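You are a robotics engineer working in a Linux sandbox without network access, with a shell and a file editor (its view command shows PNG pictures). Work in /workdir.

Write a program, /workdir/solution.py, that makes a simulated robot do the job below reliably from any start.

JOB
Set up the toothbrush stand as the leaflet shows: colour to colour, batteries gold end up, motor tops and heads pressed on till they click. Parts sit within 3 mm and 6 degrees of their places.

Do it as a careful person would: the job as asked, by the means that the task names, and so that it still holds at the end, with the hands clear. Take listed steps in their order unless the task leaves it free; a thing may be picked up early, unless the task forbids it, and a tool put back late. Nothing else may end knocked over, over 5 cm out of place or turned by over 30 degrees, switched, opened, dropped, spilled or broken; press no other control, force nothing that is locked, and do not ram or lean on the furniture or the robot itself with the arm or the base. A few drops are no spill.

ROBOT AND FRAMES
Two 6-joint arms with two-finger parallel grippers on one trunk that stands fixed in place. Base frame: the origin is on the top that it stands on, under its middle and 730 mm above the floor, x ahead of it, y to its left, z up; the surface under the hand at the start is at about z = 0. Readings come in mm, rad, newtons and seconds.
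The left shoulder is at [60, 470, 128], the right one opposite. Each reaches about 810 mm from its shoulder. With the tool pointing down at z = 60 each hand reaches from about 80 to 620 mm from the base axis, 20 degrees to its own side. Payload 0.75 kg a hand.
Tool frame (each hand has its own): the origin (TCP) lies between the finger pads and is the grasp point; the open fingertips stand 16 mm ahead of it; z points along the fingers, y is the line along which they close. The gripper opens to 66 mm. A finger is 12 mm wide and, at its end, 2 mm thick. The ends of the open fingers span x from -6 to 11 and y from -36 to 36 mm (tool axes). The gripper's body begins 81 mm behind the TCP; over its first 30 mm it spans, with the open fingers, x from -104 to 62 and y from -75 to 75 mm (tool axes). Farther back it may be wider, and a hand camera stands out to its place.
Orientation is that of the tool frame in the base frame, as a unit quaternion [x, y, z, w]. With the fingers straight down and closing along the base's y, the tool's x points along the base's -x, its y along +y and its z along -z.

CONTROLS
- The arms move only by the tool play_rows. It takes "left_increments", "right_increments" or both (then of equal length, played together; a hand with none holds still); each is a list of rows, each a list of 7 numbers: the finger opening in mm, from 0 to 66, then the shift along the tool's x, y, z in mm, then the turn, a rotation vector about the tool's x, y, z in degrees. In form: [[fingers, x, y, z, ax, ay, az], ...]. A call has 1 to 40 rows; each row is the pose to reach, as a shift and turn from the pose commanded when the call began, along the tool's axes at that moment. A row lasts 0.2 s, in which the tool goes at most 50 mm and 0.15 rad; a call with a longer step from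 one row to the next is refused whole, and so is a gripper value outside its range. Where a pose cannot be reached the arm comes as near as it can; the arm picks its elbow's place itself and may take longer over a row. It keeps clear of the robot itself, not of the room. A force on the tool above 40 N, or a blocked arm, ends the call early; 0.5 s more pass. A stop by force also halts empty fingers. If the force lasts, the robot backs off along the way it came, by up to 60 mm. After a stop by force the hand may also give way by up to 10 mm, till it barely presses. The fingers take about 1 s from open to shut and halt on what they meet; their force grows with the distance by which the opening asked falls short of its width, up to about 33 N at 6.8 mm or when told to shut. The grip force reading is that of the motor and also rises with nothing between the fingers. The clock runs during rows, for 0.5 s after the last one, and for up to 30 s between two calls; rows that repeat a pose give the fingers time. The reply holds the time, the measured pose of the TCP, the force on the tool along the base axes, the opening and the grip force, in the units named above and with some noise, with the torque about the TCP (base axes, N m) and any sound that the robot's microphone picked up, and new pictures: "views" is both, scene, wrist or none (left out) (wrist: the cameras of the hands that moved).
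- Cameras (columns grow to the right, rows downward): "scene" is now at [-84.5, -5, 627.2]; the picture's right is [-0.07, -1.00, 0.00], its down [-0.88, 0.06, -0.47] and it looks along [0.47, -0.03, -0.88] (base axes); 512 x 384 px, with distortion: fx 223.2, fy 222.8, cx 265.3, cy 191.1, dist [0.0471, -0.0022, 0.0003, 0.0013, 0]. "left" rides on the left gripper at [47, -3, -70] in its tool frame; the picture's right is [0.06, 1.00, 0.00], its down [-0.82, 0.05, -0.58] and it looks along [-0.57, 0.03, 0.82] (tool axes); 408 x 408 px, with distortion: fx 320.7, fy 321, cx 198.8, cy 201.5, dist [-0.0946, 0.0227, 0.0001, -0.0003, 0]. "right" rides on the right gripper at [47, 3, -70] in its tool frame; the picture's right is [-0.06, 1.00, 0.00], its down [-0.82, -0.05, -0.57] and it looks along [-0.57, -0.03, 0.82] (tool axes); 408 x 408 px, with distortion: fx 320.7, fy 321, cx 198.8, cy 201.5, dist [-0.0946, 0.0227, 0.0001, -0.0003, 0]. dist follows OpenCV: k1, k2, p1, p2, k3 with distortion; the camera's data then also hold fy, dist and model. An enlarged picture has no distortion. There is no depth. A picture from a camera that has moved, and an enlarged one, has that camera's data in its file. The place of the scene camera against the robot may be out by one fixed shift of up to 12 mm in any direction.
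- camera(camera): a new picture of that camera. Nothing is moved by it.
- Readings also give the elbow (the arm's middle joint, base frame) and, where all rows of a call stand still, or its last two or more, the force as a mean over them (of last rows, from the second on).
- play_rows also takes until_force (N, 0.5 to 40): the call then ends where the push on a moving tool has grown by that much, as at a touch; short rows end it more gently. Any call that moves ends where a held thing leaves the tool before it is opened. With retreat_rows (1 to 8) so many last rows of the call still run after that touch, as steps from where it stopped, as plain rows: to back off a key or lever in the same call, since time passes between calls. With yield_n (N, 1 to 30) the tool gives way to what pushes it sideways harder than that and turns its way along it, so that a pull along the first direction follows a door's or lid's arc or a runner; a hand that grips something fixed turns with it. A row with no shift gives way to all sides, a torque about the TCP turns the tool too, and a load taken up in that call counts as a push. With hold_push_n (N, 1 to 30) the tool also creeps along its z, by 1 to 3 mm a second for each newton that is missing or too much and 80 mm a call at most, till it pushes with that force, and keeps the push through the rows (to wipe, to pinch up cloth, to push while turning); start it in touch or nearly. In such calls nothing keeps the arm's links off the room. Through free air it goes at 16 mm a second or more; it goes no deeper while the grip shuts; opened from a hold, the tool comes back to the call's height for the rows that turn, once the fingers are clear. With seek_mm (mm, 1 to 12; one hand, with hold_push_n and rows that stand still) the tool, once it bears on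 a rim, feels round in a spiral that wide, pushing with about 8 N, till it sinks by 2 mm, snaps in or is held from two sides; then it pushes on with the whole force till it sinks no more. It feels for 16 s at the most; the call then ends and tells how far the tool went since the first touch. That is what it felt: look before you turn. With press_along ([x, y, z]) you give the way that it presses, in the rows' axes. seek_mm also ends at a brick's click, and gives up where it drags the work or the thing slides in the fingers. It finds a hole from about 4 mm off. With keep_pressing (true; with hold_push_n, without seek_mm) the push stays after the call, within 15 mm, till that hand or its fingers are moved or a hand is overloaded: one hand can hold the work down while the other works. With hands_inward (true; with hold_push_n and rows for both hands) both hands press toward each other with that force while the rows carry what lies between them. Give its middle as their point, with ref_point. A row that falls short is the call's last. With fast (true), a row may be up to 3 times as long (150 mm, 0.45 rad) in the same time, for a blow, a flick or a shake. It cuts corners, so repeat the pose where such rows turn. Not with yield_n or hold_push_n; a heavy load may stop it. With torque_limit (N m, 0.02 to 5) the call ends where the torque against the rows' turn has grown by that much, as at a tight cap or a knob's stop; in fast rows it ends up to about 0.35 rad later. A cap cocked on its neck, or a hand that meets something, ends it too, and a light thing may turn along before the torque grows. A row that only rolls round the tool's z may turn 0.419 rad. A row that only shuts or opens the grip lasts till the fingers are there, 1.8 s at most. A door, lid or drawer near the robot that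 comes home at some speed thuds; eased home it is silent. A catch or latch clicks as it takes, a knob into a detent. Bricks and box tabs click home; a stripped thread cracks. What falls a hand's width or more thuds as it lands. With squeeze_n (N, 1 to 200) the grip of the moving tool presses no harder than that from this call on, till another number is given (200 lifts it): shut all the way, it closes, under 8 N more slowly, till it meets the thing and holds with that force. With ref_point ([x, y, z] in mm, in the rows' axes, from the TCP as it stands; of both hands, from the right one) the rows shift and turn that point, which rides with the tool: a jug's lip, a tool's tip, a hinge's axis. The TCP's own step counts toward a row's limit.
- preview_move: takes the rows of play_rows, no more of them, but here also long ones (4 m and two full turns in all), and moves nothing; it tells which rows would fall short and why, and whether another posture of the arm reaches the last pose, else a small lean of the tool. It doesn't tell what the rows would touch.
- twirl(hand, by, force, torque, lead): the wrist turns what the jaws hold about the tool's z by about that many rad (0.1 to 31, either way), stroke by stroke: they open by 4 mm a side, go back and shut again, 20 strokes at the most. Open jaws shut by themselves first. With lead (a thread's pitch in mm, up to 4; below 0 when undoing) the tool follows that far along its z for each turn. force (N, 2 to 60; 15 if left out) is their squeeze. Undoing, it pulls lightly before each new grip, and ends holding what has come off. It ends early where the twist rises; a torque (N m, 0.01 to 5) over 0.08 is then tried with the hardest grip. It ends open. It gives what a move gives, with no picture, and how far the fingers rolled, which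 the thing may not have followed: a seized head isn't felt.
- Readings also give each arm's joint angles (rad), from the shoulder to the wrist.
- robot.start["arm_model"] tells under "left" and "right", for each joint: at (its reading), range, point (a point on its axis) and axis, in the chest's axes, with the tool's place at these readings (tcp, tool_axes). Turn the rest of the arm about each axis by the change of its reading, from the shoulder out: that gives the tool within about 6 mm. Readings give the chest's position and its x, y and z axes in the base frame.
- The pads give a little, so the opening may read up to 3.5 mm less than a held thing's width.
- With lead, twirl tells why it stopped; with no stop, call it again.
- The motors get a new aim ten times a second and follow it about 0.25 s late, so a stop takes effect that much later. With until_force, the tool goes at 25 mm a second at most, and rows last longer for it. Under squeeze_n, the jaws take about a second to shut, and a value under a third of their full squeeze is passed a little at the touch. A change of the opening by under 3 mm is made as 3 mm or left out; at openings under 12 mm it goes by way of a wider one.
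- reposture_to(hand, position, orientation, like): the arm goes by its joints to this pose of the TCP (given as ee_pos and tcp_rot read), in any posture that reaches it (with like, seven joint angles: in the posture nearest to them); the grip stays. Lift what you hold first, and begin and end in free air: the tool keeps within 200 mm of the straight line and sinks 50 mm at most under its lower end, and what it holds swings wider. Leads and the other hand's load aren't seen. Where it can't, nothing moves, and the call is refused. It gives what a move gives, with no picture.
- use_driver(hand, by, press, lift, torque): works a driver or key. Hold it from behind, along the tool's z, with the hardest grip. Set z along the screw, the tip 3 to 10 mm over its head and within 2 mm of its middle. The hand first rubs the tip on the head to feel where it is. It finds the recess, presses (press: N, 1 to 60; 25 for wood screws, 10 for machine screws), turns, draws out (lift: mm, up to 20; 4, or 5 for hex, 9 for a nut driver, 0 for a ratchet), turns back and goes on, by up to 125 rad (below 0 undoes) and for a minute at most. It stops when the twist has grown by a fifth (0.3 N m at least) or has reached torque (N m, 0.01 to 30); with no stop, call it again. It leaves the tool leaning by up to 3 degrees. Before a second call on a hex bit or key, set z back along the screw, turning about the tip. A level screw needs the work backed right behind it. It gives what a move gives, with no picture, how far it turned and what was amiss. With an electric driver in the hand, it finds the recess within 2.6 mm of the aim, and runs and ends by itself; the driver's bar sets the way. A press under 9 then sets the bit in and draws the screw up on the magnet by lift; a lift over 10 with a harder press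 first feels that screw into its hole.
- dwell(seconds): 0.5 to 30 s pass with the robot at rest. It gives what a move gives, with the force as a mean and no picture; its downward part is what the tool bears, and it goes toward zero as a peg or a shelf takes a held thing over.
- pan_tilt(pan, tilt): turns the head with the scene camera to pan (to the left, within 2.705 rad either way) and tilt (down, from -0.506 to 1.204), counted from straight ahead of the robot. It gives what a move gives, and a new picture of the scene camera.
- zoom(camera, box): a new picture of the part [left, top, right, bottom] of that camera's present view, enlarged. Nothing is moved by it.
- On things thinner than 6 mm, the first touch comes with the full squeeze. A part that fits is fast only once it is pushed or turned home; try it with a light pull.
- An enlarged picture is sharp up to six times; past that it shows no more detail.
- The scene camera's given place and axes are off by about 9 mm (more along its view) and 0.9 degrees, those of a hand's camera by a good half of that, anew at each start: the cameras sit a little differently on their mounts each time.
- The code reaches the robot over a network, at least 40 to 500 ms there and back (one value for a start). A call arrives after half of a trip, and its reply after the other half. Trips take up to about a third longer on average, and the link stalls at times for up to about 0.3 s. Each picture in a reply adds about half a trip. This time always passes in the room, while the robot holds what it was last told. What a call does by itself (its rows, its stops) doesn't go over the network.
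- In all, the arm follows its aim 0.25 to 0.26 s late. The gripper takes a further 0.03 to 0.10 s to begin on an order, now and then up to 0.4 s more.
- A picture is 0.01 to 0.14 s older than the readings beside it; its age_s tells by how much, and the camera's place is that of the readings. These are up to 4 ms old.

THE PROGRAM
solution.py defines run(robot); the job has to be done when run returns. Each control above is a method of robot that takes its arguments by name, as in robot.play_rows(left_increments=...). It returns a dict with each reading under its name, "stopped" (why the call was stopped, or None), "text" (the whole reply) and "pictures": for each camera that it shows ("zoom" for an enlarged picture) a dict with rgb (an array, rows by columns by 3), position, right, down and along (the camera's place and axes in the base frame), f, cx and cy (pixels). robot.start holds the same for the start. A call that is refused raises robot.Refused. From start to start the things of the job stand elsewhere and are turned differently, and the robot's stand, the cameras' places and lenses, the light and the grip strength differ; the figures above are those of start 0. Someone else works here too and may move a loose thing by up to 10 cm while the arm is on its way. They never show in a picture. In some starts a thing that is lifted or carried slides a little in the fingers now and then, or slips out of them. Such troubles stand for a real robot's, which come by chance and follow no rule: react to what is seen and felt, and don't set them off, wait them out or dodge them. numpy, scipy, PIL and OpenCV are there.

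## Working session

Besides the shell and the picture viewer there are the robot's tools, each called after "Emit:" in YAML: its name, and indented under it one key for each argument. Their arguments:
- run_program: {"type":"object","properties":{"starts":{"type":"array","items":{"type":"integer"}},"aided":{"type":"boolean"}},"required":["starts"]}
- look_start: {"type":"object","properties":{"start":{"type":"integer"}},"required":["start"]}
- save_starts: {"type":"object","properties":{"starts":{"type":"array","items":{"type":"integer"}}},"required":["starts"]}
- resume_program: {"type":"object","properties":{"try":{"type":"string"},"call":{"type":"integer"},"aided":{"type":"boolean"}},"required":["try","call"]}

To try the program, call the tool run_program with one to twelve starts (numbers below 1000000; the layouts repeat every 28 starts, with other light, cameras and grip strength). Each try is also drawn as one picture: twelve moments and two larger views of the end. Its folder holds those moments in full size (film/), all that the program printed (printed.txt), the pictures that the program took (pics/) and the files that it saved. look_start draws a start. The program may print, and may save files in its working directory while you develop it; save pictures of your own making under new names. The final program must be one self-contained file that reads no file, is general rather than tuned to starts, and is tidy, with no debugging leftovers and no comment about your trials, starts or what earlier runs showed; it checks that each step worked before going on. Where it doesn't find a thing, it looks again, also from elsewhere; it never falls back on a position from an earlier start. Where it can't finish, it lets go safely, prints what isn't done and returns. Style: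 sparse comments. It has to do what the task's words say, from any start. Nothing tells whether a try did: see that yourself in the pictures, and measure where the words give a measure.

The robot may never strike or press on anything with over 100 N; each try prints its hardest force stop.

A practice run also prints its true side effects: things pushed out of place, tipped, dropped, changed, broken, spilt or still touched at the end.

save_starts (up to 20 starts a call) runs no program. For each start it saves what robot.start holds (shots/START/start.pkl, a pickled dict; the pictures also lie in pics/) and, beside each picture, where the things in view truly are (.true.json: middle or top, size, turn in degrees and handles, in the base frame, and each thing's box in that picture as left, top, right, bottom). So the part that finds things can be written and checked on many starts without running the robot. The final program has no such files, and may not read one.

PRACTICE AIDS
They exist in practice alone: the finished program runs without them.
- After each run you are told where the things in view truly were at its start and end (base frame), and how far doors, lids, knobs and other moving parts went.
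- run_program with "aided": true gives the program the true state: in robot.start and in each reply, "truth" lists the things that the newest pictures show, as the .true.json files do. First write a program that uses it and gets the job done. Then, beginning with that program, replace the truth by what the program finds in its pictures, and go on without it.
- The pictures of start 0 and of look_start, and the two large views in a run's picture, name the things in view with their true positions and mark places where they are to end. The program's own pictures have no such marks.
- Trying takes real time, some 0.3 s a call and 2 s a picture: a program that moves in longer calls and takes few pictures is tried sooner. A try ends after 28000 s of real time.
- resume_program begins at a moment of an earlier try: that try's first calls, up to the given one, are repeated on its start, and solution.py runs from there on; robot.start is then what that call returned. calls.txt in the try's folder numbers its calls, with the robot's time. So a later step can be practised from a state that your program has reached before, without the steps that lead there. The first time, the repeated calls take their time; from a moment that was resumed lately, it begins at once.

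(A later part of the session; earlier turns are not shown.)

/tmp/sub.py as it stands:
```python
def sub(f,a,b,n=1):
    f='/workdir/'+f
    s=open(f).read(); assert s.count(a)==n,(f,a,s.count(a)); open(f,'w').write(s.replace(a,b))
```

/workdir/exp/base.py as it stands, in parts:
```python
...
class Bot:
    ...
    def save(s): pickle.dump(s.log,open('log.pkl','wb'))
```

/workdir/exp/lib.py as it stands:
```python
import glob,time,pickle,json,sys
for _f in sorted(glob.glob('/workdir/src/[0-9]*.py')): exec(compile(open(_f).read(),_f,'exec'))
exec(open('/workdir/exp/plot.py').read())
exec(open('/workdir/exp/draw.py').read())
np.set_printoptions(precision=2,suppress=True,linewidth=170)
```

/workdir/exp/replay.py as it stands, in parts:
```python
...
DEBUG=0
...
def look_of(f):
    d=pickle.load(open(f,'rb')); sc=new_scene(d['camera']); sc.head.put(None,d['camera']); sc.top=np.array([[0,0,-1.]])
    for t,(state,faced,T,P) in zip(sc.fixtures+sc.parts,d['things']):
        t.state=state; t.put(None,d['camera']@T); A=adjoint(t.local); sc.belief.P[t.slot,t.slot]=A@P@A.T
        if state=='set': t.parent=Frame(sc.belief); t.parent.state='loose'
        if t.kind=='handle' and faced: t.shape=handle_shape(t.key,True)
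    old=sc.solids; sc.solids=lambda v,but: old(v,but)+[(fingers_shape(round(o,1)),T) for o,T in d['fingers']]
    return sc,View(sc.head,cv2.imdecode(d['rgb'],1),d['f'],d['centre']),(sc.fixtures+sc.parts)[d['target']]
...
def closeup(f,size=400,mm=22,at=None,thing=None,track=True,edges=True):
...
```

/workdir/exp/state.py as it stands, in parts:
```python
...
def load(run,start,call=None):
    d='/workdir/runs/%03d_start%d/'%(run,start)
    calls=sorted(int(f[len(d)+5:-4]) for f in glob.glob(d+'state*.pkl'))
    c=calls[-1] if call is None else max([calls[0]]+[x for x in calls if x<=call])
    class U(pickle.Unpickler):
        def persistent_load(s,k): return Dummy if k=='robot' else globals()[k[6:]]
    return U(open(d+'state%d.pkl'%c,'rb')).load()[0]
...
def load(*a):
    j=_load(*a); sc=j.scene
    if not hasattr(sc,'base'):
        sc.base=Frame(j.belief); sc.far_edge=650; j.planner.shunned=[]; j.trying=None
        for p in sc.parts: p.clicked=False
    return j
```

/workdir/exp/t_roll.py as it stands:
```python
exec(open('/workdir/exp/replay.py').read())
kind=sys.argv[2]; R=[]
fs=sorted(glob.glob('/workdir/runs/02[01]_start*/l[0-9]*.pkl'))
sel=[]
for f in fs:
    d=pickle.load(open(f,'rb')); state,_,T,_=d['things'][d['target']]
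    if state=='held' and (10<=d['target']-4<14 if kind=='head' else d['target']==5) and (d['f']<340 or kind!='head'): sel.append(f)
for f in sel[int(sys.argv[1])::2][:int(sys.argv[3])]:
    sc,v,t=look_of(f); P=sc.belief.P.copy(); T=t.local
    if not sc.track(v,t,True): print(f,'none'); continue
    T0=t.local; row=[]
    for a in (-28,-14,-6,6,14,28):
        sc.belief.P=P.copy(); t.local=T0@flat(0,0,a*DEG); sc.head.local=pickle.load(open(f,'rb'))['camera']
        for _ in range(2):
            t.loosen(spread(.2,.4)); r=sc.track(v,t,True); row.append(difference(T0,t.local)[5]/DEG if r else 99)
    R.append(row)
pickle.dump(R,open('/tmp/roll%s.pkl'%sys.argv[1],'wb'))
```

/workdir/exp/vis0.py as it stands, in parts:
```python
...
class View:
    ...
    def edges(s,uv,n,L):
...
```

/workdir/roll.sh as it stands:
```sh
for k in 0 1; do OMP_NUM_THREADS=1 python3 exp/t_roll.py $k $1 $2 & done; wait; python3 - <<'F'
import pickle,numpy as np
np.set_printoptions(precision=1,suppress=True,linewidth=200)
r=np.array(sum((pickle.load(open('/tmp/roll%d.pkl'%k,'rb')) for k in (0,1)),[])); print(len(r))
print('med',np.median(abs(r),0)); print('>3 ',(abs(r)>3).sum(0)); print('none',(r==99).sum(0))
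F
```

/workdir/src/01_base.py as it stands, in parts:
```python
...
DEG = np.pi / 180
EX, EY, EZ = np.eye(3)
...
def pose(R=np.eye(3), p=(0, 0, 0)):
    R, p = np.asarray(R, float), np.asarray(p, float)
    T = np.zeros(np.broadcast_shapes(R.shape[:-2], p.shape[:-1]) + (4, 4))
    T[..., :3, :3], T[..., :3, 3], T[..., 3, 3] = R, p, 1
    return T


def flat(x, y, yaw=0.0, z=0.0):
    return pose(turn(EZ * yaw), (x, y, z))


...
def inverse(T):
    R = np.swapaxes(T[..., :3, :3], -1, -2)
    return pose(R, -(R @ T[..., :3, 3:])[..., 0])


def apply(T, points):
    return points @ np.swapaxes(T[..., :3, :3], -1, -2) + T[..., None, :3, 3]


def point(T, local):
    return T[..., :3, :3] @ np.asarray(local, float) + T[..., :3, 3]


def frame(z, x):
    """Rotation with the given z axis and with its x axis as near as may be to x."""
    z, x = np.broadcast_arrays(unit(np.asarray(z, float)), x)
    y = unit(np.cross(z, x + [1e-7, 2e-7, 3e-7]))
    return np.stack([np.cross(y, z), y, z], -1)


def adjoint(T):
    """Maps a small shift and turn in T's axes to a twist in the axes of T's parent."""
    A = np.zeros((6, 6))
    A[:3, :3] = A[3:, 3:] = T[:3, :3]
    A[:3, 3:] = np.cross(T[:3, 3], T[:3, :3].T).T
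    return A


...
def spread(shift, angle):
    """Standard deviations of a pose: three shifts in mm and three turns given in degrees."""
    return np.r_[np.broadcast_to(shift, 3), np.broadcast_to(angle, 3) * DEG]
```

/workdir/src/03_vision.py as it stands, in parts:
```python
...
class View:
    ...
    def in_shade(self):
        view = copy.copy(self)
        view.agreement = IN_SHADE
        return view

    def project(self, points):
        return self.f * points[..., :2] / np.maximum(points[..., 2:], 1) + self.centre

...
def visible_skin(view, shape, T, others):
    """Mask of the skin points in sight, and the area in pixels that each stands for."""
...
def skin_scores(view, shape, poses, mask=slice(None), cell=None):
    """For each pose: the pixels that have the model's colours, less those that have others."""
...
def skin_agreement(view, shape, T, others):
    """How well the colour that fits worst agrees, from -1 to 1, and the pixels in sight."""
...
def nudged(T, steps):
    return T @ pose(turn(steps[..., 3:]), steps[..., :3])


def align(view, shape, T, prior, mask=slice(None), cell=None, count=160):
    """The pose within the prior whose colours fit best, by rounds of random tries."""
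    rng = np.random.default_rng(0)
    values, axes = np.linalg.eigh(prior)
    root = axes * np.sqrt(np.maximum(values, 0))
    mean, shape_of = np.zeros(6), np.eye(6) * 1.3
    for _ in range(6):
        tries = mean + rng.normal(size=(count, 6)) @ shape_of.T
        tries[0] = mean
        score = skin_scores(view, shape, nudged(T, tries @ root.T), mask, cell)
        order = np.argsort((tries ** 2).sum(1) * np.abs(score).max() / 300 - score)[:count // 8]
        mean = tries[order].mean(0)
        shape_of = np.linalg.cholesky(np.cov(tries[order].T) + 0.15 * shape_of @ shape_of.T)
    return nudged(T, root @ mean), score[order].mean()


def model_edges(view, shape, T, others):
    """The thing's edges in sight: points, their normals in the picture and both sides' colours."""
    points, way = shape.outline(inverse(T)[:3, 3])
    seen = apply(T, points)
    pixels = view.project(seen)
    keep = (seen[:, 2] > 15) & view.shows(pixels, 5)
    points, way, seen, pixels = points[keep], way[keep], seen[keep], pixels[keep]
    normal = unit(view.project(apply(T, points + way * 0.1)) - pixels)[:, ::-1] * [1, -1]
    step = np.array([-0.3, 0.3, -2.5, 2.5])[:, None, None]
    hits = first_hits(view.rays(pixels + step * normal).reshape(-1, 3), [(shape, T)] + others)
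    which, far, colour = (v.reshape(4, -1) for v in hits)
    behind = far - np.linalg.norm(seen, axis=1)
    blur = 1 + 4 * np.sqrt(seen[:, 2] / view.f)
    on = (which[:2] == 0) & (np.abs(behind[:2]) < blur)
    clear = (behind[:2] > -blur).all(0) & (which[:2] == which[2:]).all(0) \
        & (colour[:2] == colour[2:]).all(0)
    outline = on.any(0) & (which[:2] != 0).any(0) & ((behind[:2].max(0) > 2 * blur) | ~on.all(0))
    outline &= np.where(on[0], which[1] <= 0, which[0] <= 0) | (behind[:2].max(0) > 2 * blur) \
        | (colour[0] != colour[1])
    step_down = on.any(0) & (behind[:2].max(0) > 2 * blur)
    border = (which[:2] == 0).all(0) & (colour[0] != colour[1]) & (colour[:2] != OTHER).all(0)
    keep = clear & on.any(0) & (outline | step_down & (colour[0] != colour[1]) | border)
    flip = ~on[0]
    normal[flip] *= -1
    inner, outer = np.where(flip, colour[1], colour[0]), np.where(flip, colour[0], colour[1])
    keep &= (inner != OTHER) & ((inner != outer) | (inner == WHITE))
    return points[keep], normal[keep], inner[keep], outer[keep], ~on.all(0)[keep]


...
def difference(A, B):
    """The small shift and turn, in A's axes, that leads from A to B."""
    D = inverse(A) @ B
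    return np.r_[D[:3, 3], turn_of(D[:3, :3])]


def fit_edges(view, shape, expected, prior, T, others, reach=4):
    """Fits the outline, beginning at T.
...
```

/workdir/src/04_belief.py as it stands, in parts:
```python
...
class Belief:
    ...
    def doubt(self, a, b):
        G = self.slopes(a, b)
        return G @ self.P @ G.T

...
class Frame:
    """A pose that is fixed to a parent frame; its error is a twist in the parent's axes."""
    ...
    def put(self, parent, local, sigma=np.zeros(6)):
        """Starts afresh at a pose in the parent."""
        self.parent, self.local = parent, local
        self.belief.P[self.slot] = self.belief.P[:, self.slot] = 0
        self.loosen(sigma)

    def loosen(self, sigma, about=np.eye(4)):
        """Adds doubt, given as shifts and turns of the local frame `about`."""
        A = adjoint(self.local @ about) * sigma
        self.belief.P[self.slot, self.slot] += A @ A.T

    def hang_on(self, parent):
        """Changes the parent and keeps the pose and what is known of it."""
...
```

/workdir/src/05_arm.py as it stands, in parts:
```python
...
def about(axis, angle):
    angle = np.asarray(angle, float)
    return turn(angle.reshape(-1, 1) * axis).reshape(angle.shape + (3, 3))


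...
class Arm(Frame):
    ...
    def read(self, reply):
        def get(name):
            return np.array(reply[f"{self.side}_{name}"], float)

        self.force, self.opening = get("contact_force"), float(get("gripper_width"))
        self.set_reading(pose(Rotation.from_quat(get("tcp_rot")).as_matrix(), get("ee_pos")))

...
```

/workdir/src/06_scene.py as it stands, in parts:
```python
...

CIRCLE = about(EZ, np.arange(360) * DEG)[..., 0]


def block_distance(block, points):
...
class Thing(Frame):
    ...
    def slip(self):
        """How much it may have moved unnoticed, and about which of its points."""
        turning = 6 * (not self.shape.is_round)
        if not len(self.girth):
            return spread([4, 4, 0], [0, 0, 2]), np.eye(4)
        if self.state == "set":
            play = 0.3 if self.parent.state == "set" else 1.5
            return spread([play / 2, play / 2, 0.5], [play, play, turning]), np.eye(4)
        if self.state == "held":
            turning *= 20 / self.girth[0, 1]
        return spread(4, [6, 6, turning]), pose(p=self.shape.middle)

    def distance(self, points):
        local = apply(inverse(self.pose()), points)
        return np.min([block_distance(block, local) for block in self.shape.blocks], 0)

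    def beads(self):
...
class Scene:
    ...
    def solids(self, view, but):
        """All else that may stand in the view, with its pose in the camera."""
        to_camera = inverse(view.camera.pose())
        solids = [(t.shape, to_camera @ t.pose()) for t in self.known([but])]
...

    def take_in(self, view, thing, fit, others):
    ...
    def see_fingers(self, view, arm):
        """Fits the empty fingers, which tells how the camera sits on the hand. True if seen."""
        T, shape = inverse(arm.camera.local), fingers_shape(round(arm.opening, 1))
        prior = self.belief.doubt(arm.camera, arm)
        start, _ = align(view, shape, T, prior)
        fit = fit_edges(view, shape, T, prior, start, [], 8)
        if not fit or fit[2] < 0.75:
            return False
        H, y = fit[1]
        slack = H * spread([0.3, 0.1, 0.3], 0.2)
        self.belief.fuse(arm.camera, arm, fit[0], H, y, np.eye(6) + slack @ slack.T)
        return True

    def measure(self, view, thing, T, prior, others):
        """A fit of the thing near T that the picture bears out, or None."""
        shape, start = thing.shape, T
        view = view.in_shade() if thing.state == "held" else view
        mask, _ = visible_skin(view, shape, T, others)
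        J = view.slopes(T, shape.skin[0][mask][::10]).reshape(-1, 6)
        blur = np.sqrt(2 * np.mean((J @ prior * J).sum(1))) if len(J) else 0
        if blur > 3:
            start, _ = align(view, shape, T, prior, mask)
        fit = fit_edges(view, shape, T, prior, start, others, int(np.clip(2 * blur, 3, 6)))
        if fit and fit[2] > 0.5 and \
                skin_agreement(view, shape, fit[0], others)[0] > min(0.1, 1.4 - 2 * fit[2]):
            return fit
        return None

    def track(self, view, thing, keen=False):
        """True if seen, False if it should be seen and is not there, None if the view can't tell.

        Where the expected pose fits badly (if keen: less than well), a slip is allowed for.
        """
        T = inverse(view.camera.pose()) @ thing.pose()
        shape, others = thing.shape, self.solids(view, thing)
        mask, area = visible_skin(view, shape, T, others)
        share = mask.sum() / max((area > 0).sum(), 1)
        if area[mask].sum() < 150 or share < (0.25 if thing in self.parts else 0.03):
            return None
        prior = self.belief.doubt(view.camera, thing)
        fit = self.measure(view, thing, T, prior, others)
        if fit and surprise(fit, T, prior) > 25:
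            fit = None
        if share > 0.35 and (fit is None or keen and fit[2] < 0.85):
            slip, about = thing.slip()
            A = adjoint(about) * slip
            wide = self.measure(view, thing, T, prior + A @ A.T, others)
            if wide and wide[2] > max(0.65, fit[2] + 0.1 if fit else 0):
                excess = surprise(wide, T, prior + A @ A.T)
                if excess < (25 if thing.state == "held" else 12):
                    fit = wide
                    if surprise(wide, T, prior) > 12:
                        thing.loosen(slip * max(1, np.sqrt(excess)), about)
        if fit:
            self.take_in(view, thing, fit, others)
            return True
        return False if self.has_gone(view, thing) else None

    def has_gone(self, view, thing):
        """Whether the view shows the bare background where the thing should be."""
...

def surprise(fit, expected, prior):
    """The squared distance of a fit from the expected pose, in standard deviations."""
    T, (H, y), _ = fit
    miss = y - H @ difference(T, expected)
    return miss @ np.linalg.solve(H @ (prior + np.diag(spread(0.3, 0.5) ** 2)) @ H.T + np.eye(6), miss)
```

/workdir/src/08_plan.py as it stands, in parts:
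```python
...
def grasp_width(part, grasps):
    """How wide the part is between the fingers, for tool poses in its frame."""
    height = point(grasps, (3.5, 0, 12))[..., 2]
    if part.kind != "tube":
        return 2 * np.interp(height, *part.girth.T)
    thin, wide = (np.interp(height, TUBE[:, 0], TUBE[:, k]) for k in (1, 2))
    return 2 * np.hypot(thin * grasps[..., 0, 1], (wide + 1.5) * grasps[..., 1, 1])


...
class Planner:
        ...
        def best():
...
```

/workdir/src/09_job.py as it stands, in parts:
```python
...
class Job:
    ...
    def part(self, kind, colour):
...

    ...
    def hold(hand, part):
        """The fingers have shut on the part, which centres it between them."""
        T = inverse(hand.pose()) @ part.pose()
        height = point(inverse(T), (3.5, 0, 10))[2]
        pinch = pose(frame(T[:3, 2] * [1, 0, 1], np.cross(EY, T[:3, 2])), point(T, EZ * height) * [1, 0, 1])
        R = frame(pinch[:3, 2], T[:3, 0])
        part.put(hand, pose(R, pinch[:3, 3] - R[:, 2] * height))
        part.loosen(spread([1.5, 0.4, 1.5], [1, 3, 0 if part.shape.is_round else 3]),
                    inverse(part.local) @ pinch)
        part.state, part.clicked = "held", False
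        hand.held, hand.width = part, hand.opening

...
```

View /tmp/a.png

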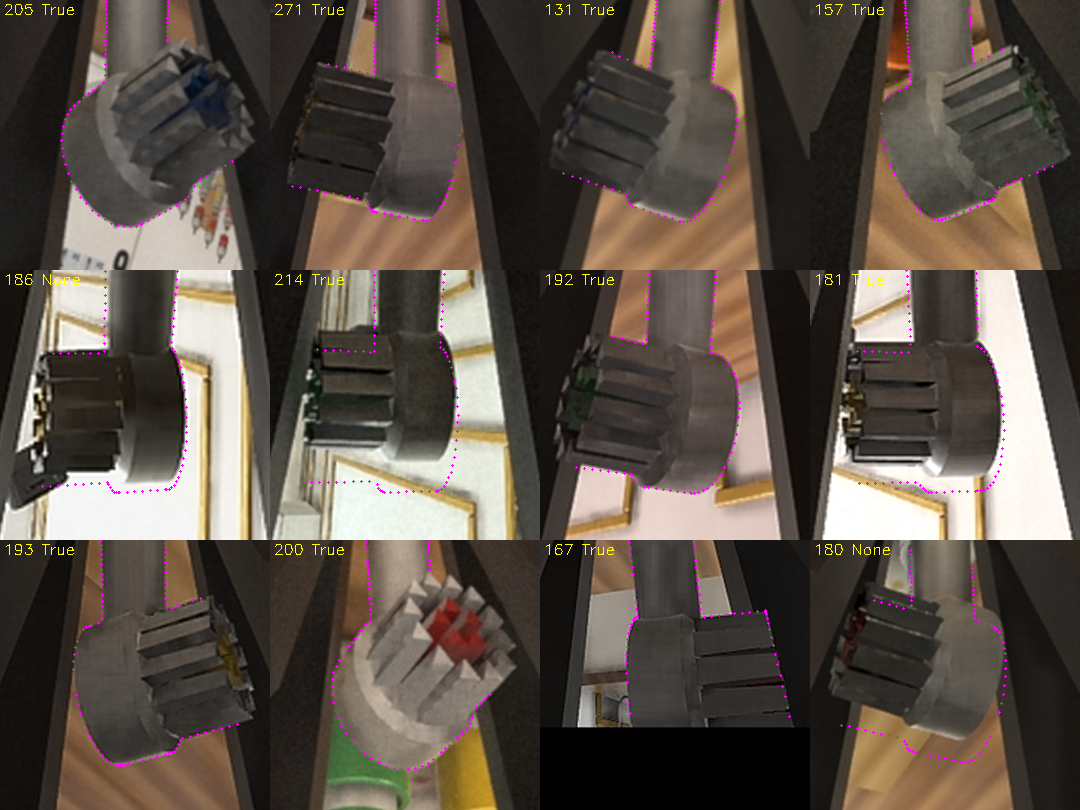

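```bash
cd /workdir && cat > /tmp/p.py <<'E'
exec(open('exp/sub.py').read())
V='src/03_vision.py'
s=open(V).read()
a=s.index('def align('); b=s.index('def model_edges(')
s=s[:a]+'''def best_pose(T, prior, rate, count):
    """The pose within the prior that rate(poses, round) likes best, by rounds of random tries."""
    rng = np.random.default_rng(0)
    values, axes = np.linalg.eigh(prior)
    root = axes * np.sqrt(np.maximum(values, 0))
    mean, shape_of = np.zeros(6), np.eye(6) * 1.3
    for k in range(6):
        tries = mean + rng.normal(size=(count, 6)) @ shape_of.T
        tries[0] = mean
        score = rate(nudged(T, tries @ root.T), k)
        order = np.argsort((tries ** 2).sum(1) * np.abs(score).max() / 300 - score)[:max(20, count // 16)]
        mean = tries[order].mean(0)
        shape_of = np.linalg.cholesky(np.cov(tries[order].T) + 0.15 * shape_of @ shape_of.T)
    return nudged(T, root @ mean), score[order].mean()


def align(view, shape, T, prior, mask=slice(None), cell=None, count=160):
    """The pose within the prior whose colours fit best."""
    return best_pose(T, prior, lambda poses, _: skin_scores(view, shape, poses, mask, cell), count)[0]


def edge_maps(view):
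    """From coarse to fine, and for eight directions: how near each pixel is to such an edge."""
    smooth = cv2.GaussianBlur(view.rgb, (0, 0), 0.8)
    across, down = (cv2.Sobel(smooth, -1, *way) / 8 for way in ((1, 0), (0, 1)))
    slopes = np.array([np.linalg.norm(across * np.cos(a) + down * np.sin(a), axis=2)
                       for a in np.float32(np.arange(8) * np.pi / 8)])
    most = slopes.max(0) + 1e-6
    maps = np.clip((most - 0.12) / 0.35, 0, 1) * (slopes / most) ** 8
    return np.array([[cv2.GaussianBlur(cv2.dilate(layer, np.ones((size, size))), (0, 0), 0.5 + size / 3)
                      for layer in maps] for size in (7, 3, 1)])


def align_outline(view, maps, shape, T, prior, others):
    """The pose within the prior whose outline lies best on edges, and how well."""
    points, normal = model_edges(view, shape, T, others)[:2]
    if len(points) < 15:
        return T, 0
    way = np.round(np.arctan2(normal[:, 1], normal[:, 0]) * 8 / np.pi).astype(int) % 8

    def rate(poses, k):
        at = np.clip(view.project(apply(poses, points)) + 0.5, 0, view.size - 1).astype(int)
        return maps[k // 2][way, at[..., 1], at[..., 0]].mean(1)

    return best_pose(T, prior, rate, 480)


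'''+s[b:]
open(V,'w').write(s)
S='src/06_scene.py'
s=open(S).read().replace('start, _ = align(','start = align('); open(S,'w').write(s)
sub(S,'''        if self.state == "held":
            turning *= 20 / self.girth[0, 1]
        return spread(4, [6, 6, turning]), pose(p=self.shape.middle)
''','''        if self.state == "held":
            return spread([3, 0.7, 3], [2, 7, turning * 20 / self.girth[0, 1]]), self.pinch()
        return spread(4, [6, 6, turning]), pose(p=self.shape.middle)

    def pinch(self):
        """In a held part: the frame on its axis between the pads, with y from pad to pad."""
        return pose(frame(EZ, np.cross(self.local[1, :3], EZ)), EZ * point(inverse(self.local), PAD)[2])
''')
sub(S,'''        shape, start = thing.shape, T
        view = view.in_shade() if thing.state == "held" else view
        mask, _''','''        shape, start = thing.shape, T
        if thing.state == "held":
            return self.measure_held(view.in_shade(), shape, T, prior, others)
        mask, _''')
sub(S,'''        if fit and fit[2] > 0.5 and \\
                skin_agreement(view, shape, fit[0], others)[0] > min(0.1, 1.4 - 2 * fit[2]):
            return fit
        return None
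''','''        return fit if borne_out(view, shape, fit, others) else None

    @staticmethod
    def measure_held(view, shape, T, prior, others):
        """The same for a part in the fingers, where it is too near and too dark to go by colours."""
        maps, count = edge_maps(view), int(np.sqrt(prior[5, 5]) / (4.5 * DEG)) * (not shape.is_round)
        gain = prior[5] / prior[5, 5] * (count > 0)
        narrow = prior - np.outer(gain, prior[5]) + np.diag(spread(0, [0, 0, 3 * (count > 0)]) ** 2)
        starts = [align_outline(view, maps, shape, T @ flat(0, 0, roll * 8 * DEG), narrow, others)
                  for roll in range(-count, count + 1)]
        starts = [start for start, _ in sorted(starts, key=lambda pair: -pair[1])[:3]]
        fits = [fit_edges(view, shape, T, prior, start, others, 3) for start in starts + [T]]
        return max((fit for fit in fits if borne_out(view, shape, fit, others)),
                   key=lambda fit: fit[2], default=None)
''')
sub(S,'''def surprise(fit, expected, prior):''','''def borne_out(view, shape, fit, others):
    """Whether the picture has enough of the edges and colours that a fit calls for."""
    return fit and fit[2] > 0.5 and skin_agreement(view, shape, fit[0], others)[0] > min(0.1, 1.4 - 2 * fit[2])


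def surprise(fit, expected, prior):''')
sub(S,'''CIRCLE = about(EZ, np.arange(360) * DEG)[..., 0]
''','''CIRCLE = about(EZ, np.arange(360) * DEG)[..., 0]
PAD = np.array([3.5, 0, 11])  # where the fingers pinch, in the tool frame
''')
J='src/09_job.py'
sub(J,'''        T = inverse(hand.pose()) @ part.pose()
        height = point(inverse(T), (3.5, 0, 10))[2]
        pinch = pose(frame(T[:3, 2] * [1, 0, 1], np.cross(EY, T[:3, 2])), point(T, EZ * height) * [1, 0, 1])
        R = frame(pinch[:3, 2], T[:3, 0])
        part.put(hand, pose(R, pinch[:3, 3] - R[:, 2] * height))
        part.loosen(spread([1.5, 0.4, 1.5], [1, 3, 0 if part.shape.is_round else 3]),
                    inverse(part.local) @ pinch)
''','''        T = inverse(hand.pose()) @ part.pose()
        height = point(inverse(T), PAD)[2]
        R = frame(T[:3, 2] * [1, 0, 1], T[:3, 0])
        part.put(hand, pose(R, point(T, EZ * height) * [1, 0, 1] - R[:, 2] * height))
        part.loosen(spread([1.5, 0.4, 1.5], [1, 3, 0 if part.shape.is_round else 3]), part.pinch())
''')
R='exp/replay.py'
sub(R,'''    old=sc.solids;''','''    for t in sc.parts:
        if t.state=='held':
            F=d['camera']@d['fingers'][0][1]; hand=Frame(sc.belief,None,F); t.hang_on(hand)
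    old=sc.solids;''')
E
python3 /tmp/p.py; sed -i 's/(3.5, 0, 12)/PAD/g' src/08_plan.py src/09_job.py; sed -i 's/PAD = np.array(\[3.5, 0, 11\])/PAD = np.array([3.5, 0, 12])/' src/06_scene.py; sed -i 's/t.loosen(spread(.2,.4)); r/t.loosen(spread(.2,.4),t.pinch()); r/' exp/t_roll.py; time bash roll.sh head 20
```

```text
40
med [0.3 0.3 1.8 1.  3.3 2.2 3.2 2.  1.4 1.1 0.4 0.4]
>3  [12 11 14 14 26  5 28  5 13 13 15 14]
none [0 0 0 0 0 0 0 0 0 0 0 0]
real	1m44.559s
user	3m14.138s
sys	0m1.230s
```

```bash
cd /workdir && cat > /tmp/f.py <<'E'
exec(open('/workdir/exp/replay.py').read())
sel=pickle.load(open('/tmp/sel.pkl','rb'))[:40]
R=[pickle.load(open('/tmp/roll%d.pkl'%k,'rb')) for k in (0,1)]
ims=[]
for i,f in enumerate(sel):
    r=np.array(R[i%2][i//2])
    if (abs(r[[0,2,8,10]])>3).any() and len(ims)<12:
        sc,v,t=look_of(f); sc.track(v,t,True); T=inverse(v.camera.pose())@t.pose(); o=sc.solids(v,t); P=sc.belief.doubt(v.camera,t); A=adjoint(t.slip()[1])*t.slip()[0]
        out=[]
        for a in (0,-28,14):
            T1=T@flat(0,0,a*DEG)
            for prior in (P,P+A@A.T):
                fit=sc.measure(v,t,T1,prior,o); out.append('%.2f/%d/%d'%(fit[2],difference(T,fit[0])[5]/DEG,surprise(fit,T1,prior)) if fit else 'none')
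        print(f[14:-4],r[[0,2,8,10]].round(),*out)
        ims.append(closeup(f,270,14,EZ*59))
ims+=[ims[0]*0]*12
Image.fromarray(np.vstack([np.hstack(ims[k:k+4]) for k in (0,4,8)])).save('/tmp/a.png')
E
python3 /tmp/f.py
```

```text
020_start10/l205 [-28. -13.  13.  28.] 0.87/0/0 0.87/0/0 0.80/-27/0 0.87/0/2 0.80/13/2 0.88/0/0
020_start10/l223 [  0. -13.  13.  28.] 0.89/0/0 0.89/0/0 0.76/-27/4 0.89/0/2 0.86/13/4 0.89/0/0
020_start10/l252 [-12. -12. -12.  29.] 0.87/0/1 0.87/-11/0 0.76/-27/1 0.86/-11/0 0.82/13/1 0.86/-11/1
020_start10/l253 [  0. -13.  13.  28.] 0.91/0/1 0.92/0/0 0.79/-27/1 0.92/0/2 0.85/13/1 0.91/0/0
020_start10/l278 [-28.   1.  14.  28.] 0.89/0/1 0.92/1/0 0.78/-27/4 0.92/0/2 0.84/13/0 0.91/0/0
020_start11/l213 [-25. -17.   1.   1.] 0.88/0/0 0.89/0/0 0.80/-26/14 0.87/0/2 0.75/13/2 0.87/0/0
020_start12/l148 [ 0. -2.  2. 31.] 0.95/0/0 0.95/0/0 0.83/-28/0 0.96/0/2 0.82/11/5 0.95/0/0
020_start12/l155 [ 0. -2.  3. 28.] 0.93/0/0 0.93/0/0 0.79/-28/0 0.93/0/2 0.85/12/1 0.93/0/0
020_start5/l149 [-27.  -4.  13.  30.] 0.90/0/1 0.99/-4/1 0.81/-26/2 0.99/-4/2 0.91/12/2 0.99/-4/2
020_start6/l158 [ 2. -1.  5. 25.] 0.84/0/1 0.85/1/0 0.75/-28/3 0.84/1/2 0.75/13/0 0.85/1/0
020_start6/l177 [-0.  2.  2. 27.] 0.90/0/0 0.90/0/0 0.74/-28/2 0.90/0/2 0.80/6/60 0.90/1/0
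020_start6/l194 [ 0.  0. 13.  0.] 0.93/0/0 0.94/0/0 0.80/-27/0 0.93/0/2 0.85/13/4 0.93/0/0
```

View /tmp/a.png

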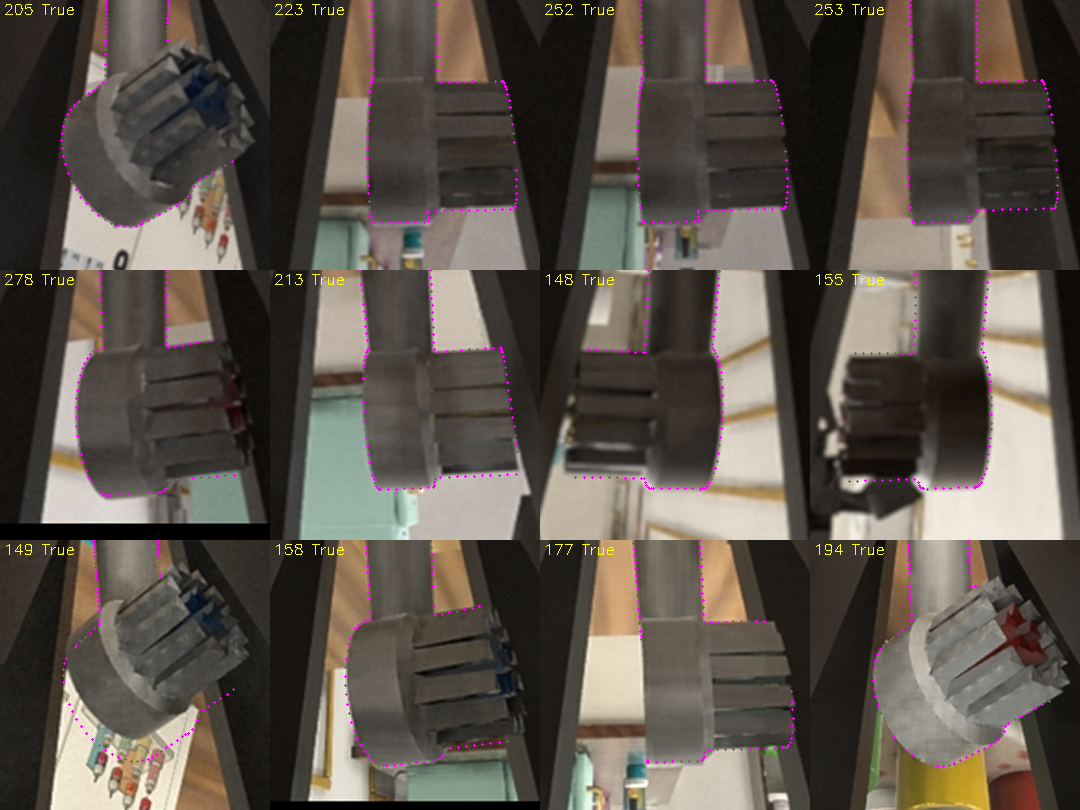

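```bash
cd /workdir && cat > /tmp/p.py <<'E'
exec(open('exp/sub.py').read())
V='src/03_vision.py'
s=open(V).read()
a=s.index('def align_outline('); b=s.index('def model_edges(')
s=s[:a]+'''def outline_rating(view, maps, shape, T, others):
    """A function that rates poses near T by how much of the outline lies on edges."""
    points, normal = model_edges(view, shape, T, others)[:2]
    way = np.round(np.arctan2(normal[:, 1], normal[:, 0]) * 8 / np.pi).astype(int) % 8
    weight = apply(T, points)[:, 2] ** -2.0
    weight *= (len(points) > 15) / (weight.sum() + 1e-12)

    def rate(poses, fineness=5):
        at = np.clip(view.project(apply(poses, points)) + 0.5, 0, view.size - 1).astype(int)
        return maps[fineness // 2][way, at[..., 1], at[..., 0]] @ weight

    return rate


'''+s[b:]
open(V,'w').write(s)
S='src/06_scene.py'
s=open(S).read()
a=s.index('    @staticmethod\n    def measure_held('); b=s.index('    def track(')
s=s[:a]+'''    def track_held(self, view, part):
        """The same as track() for a part in the fingers, which may have slid or rolled."""
        T = inverse(view.camera.pose()) @ part.pose()
        shape, others = part.shape, self.solids(view, part)
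        shaded, maps = view.in_shade(), edge_maps(view)
        prior, (slip, about) = self.belief.doubt(view.camera, part), part.slip()

        def widened(sigma):
            return prior + (adjoint(about) * sigma) @ (adjoint(about) * sigma).T

        def rating(at):
            return outline_rating(view, maps, shape, at, others)

        def best_fit(starts, allowed):
            fits = [fit_edges(shaded, shape, T, allowed, start, others, 3) for start in starts]
            return max(((rating(fit[0])(fit[0]), fit) for fit in fits if borne_out(shaded, shape, fit, others)),
                       key=lambda pair: pair[0], default=(0, None))

        step = np.r_[slip[:5], slip[5] / 6]
        rolls = T @ flat(0, 0, step[5] * np.arange(-11, 12, 2.0)[:, None]) if step[5] else [T]
        starts = sorted((best_pose(at, widened(step), rating(at), 480) for at in rolls), key=lambda pair: -pair[1])
        merit, fit = best_fit([T, best_pose(T, prior, rating(T), 480)[0]], prior)
        merit *= bool(fit) and surprise(fit, T, prior) < 25
        wide_merit, wide = best_fit([start for start, _ in starts[:3]], widened(slip))
        if DEBUG: print('held %.2f/%.2f'%(merit,wide_merit),wide and (difference(T,wide[0])/spread(1,1)).round(),wide and '%.2f %d'%(wide[2],surprise(wide,T,prior)))  #D
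        if wide and wide[2] > 0.65 and wide_merit > merit + 0.035:
            merit, fit = wide_merit, wide
            if surprise(wide, T, prior) > 12:
                part.loosen(slip * max(1, np.sqrt(surprise(wide, T, widened(slip)))), about)
        if merit:
            self.take_in(view, part, fit, others)
            return True
        return False if self.has_gone(view, part) else None

'''+s[b:]
open(S,'w').write(s)
sub(S,'''        if thing.state == "held":
            return self.measure_held(view.in_shade(), shape, T, prior, others)
''','')
sub(S,'''        T = inverse(view.camera.pose()) @ thing.pose()
        shape, others = thing.shape, self.solids(view, thing)
        mask, area = visible_skin(view, shape, T, others)
''','''        if thing.state == "held":
            return self.track_held(view, thing) if view.camera.parent is thing.parent else None
        T = inverse(view.camera.pose()) @ thing.pose()
        shape, others = thing.shape, self.solids(view, thing)
        mask, area = visible_skin(view, shape, T, others)
''')
sub(S,'''                if excess < (25 if thing.state == "held" else 12):''','''                if excess < 12:''')
sub('exp/replay.py','''t.hang_on(hand)
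''','''t.hang_on(hand); sc.head.hang_on(hand)
''')
sub('exp/t_roll.py',"sc.head.local=pickle.load(open(f,'rb'))['camera']","sc.head.local=C")
sub('exp/t_roll.py',"T=t.local\n","C=sc.head.local\n")
E
python3 /tmp/p.py; time bash roll.sh head 20
```

```text
40
med [0.3 0.2 0.5 0.4 3.4 2.2 3.2 2.1 0.3 0.3 0.3 0.2]
>3  [ 4  3  5  5 26  6 26  5  5  5  2  2]
none [0 0 0 0 0 0 0 0 0 0 0 0]
real	3m14.433s
user	6m23.027s
sys	0m1.073s
```

```bash
cd /workdir && cat > exp/t_held.py <<'E'
exec(open('/workdir/exp/replay.py').read())
import collections
R=[]
fs=sorted(glob.glob('/workdir/runs/021_start*/l[0-9]*.pkl'))[int(sys.argv[1])::2]
for f in fs:
    d=pickle.load(open(f,'rb')); state,_,T,_=d['things'][d['target']]
    if state!='held' or 10<=d['target']-4<14 and d['f']>340 and d['centre'][1]>250: continue
    sc,v,t=look_of(f); T=t.local; P=t.pinch(); r=sc.track(v,t,True); e=difference(T@P,t.local@P)/spread(1,1)
    R.append((f,t.kind,r,e))
pickle.dump(R,open('/tmp/held%s.pkl'%sys.argv[1],'wb'))
E
cat > /tmp/g.py <<'E'
import pickle,numpy as np,collections
np.set_printoptions(precision=1,suppress=True)
R=sorted(sum((pickle.load(open('/tmp/held%d.pkl'%k,'rb')) for k in (0,1)),[]),key=lambda r:r[0]); print(collections.Counter((r[1],r[2]) for r in R))
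for f,k,r,e in R:
    if not r or abs(e[:3]).max()>2.2 or abs(e[3:]).max()>3.5: print(f[23:-4],k,r,e if r else '',end=' | ')
E
time (for k in 0 1; do OMP_NUM_THREADS=1 python3 exp/t_held.py $k & done; wait); python3 /tmp/g.py
```

```text
Counter({('top', True): 171, ('handle', True): 130, ('battery', True): 126, ('head', True): 70, ('tube', True): 33, ('beaker', True): 31, ('tube', None): 3})
13/l020 tube True [-1.2  0.2 -1.1  0.7  5.5 -0.5] | 13/l022 tube True [-0.8 -0.  -0.4  0.4  5.7  0.1] | 13/l023 tube True [-0.1 -0.1  0.1  0.2  5.7 -2.9] | 13/l024 tube True [-0.6  0.   0.2  0.   6.1 -0.1] | 13/l025 tube True [-0.3 -0.1  0.7  0.1  4.6 -0.1] | 13/l026 tube True [-0.1 -0.2  0.7  0.3  5.5 -0.4] | 13/l034 tube None  | 13/l035 tube None  | 13/l036 tube None  | 13/l188 head True [-1.4  0.2  0.7 -1.3 -0.1 -4.4] | 14/l021 tube True [ 0.7  0.3 -1.  -0.1  0.4 12.1] | 14/l090 battery True [-0.6 -0.2 -0.  -1.1  3.6  0. ] | 14/l092 battery True [-0.4 -0.  -0.2 -0.5  3.7  0. ] | 14/l182 head True [  1.5   0.   -2.7   0.1   0.  -18.8] | 14/l192 head True [-0.  -0.   0.1 -0.2  1.8 -5.4] | 15/l019 tube True [-2.8  0.1  5.9 -0.5 -0.4 -1.2] | 15/l020 tube True [-2.2 -0.   3.  -0.3 -0.9 -0.4] | 15/l131 top True [-0.1  0.1  1.5  0.1  3.8 -0. ] | 15/l190 head True [-1.8 -0.   0.6 -0.7  3.1 -3.6] | 16/l018 handle True [-1.1 -1.2  1.8 -7.6  0.2  0. ] | 16/l056 handle True [-1.  -0.  -1.1 -0.5  3.7  0.3] | 17/l018 tube True [-2.2 -0.   2.1 -0.6 -0.6  0. ] | 17/l034 handle True [  0.   -0.   -0.3  -0.    0.  -11.3] | 17/l041 handle True [ 0.  -0.  -0.3 -0.1  0.  -9. ] | 17/l152 head True [-1.7  0.  -0.2 -0.4  2.3  5.3] | 17/l164 head True [-1.3 -0.  -0.7  0.2  3.9 19.2] | 17/l165 head True [-0.   0.  -0.2  0.3  0.1 12.1] | 17/l172 head True [-1.7  0.   0.  -0.3  1.4  5.4] | 17/l179 head True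 [-0.4  0.1 -0.7 -0.   0.1 -3.9] | 19/l049 handle True [-0.7  0.  -2.7  0.1 -0.  -0.3] | 19/l050 handle True [  0.1   0.   -0.7   0.   -0.  -10.2] | 7/l175 head True [-0.7 -0.1  0.1  0.1  1.1 -3.8] | 7/l183 head True [-0.6 -0.   0.6  0.6  1.2  6.3] | 
real	3m0.287s
user	5m36.046s
sys	0m1.912s
```

```bash
cd /workdir && cat > /tmp/f.py <<'E'
exec(open('/workdir/exp/replay.py').read())
DEBUG=1; ims=[]
for s,n,mm,at in [(13,188,14,59),(14,182,14,59),(14,192,14,59),(17,152,14,59),(17,164,14,59),(17,165,14,59),(17,172,14,59),(7,183,14,59),(15,19,60,50),(16,18,40,40),(16,56,30,60),(13,22,50,50)]:
    print(s,n,end=' '); ims.append(closeup('runs/021_start%d/l%03d.pkl'%(s,n),270,mm,EZ*at))
Image.fromarray(np.vstack([np.hstack(ims[k:k+4]) for k in (0,4,8)])).save('/tmp/a.png')
E
python3 /tmp/f.py
```

```text
13 188 held 0.83/0.83 [-1.  2.  1. -0.  1. -5.] 0.92 5
14 182 held 0.00/0.77 [  1.   1.  -3.   0.   0. -19.] 0.90 241
14 192 held 0.83/0.83 [-0. -0.  0. -2.  1. -6.] 0.99 4
17 152 held 0.73/0.72 [-1. -2. -0. -2.  0.  6.] 0.86 6
17 164 held 0.73/0.78 [-2. -1. -1. -1.  4. 18.] 0.97 30
17 165 held 0.70/0.75 [-0.  0. -0.  0.  0. 12.] 0.88 12
17 172 held 0.87/0.87 [-2. -1.  0. -1.  1.  6.] 0.97 5
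7 183 held 0.73/0.72 [-0. -1.  1. -1.  1.  7.] 0.89 6
15 19 held 0.76/0.93 [-0. -2.  6.  0. -1. -7.] 0.72 19
16 18 held 0.00/0.79 [-9. -2.  2. -2.  7.  0.] 0.88 31
16 56 held 0.89/0.89 [ -0. -11.  -0.  -8.   0.   0.] 1.00 7
13 22 held 0.00/0.69 [ 5.  1. -0.  1. -6.  0.] 0.83 197
```

View /tmp/a.png

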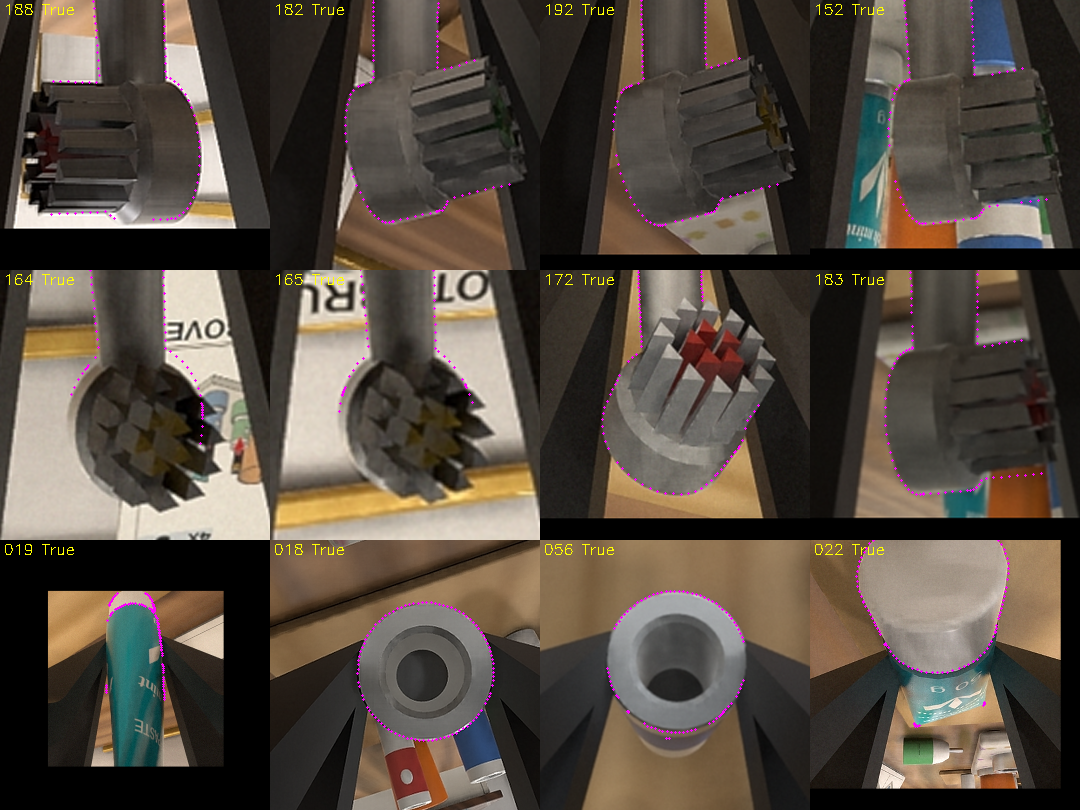

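```bash
cd /workdir && ls && wc -l src/*.py && cat build.py
```

```text
b.sh
build.py
exp
mont.py
pics
r.sh
roll.sh
runs
s.sh
shots
solution.py
src
src_bak5
st.py
start0
v.py
    96 src/01_base.py
   221 src/02_shapes.py
   320 src/03_vision.py
    78 src/04_belief.py
   128 src/05_arm.py
   507 src/06_scene.py
   215 src/07_hand.py
   350 src/08_plan.py
   607 src/09_job.py
  2522 total
"""python3 build.py final | python3 build.py debug [exp ...]; lines ending in #D are dev only"""
import glob,sys,re
parts=[open(f).read().strip('\n') for f in sorted(glob.glob('src/[0-9]*.py'))]
if sys.argv[1:]==['final']:
    parts=['\n'.join(l for l in p.split('\n') if not l.endswith('#D')) for p in parts]
else:
    for extra in sys.argv[1:]: parts.append(open('exp/%s.py'%extra).read().strip('\n'))
open('solution.py','w').write('\n\n\n'.join(parts)+'\n')
```

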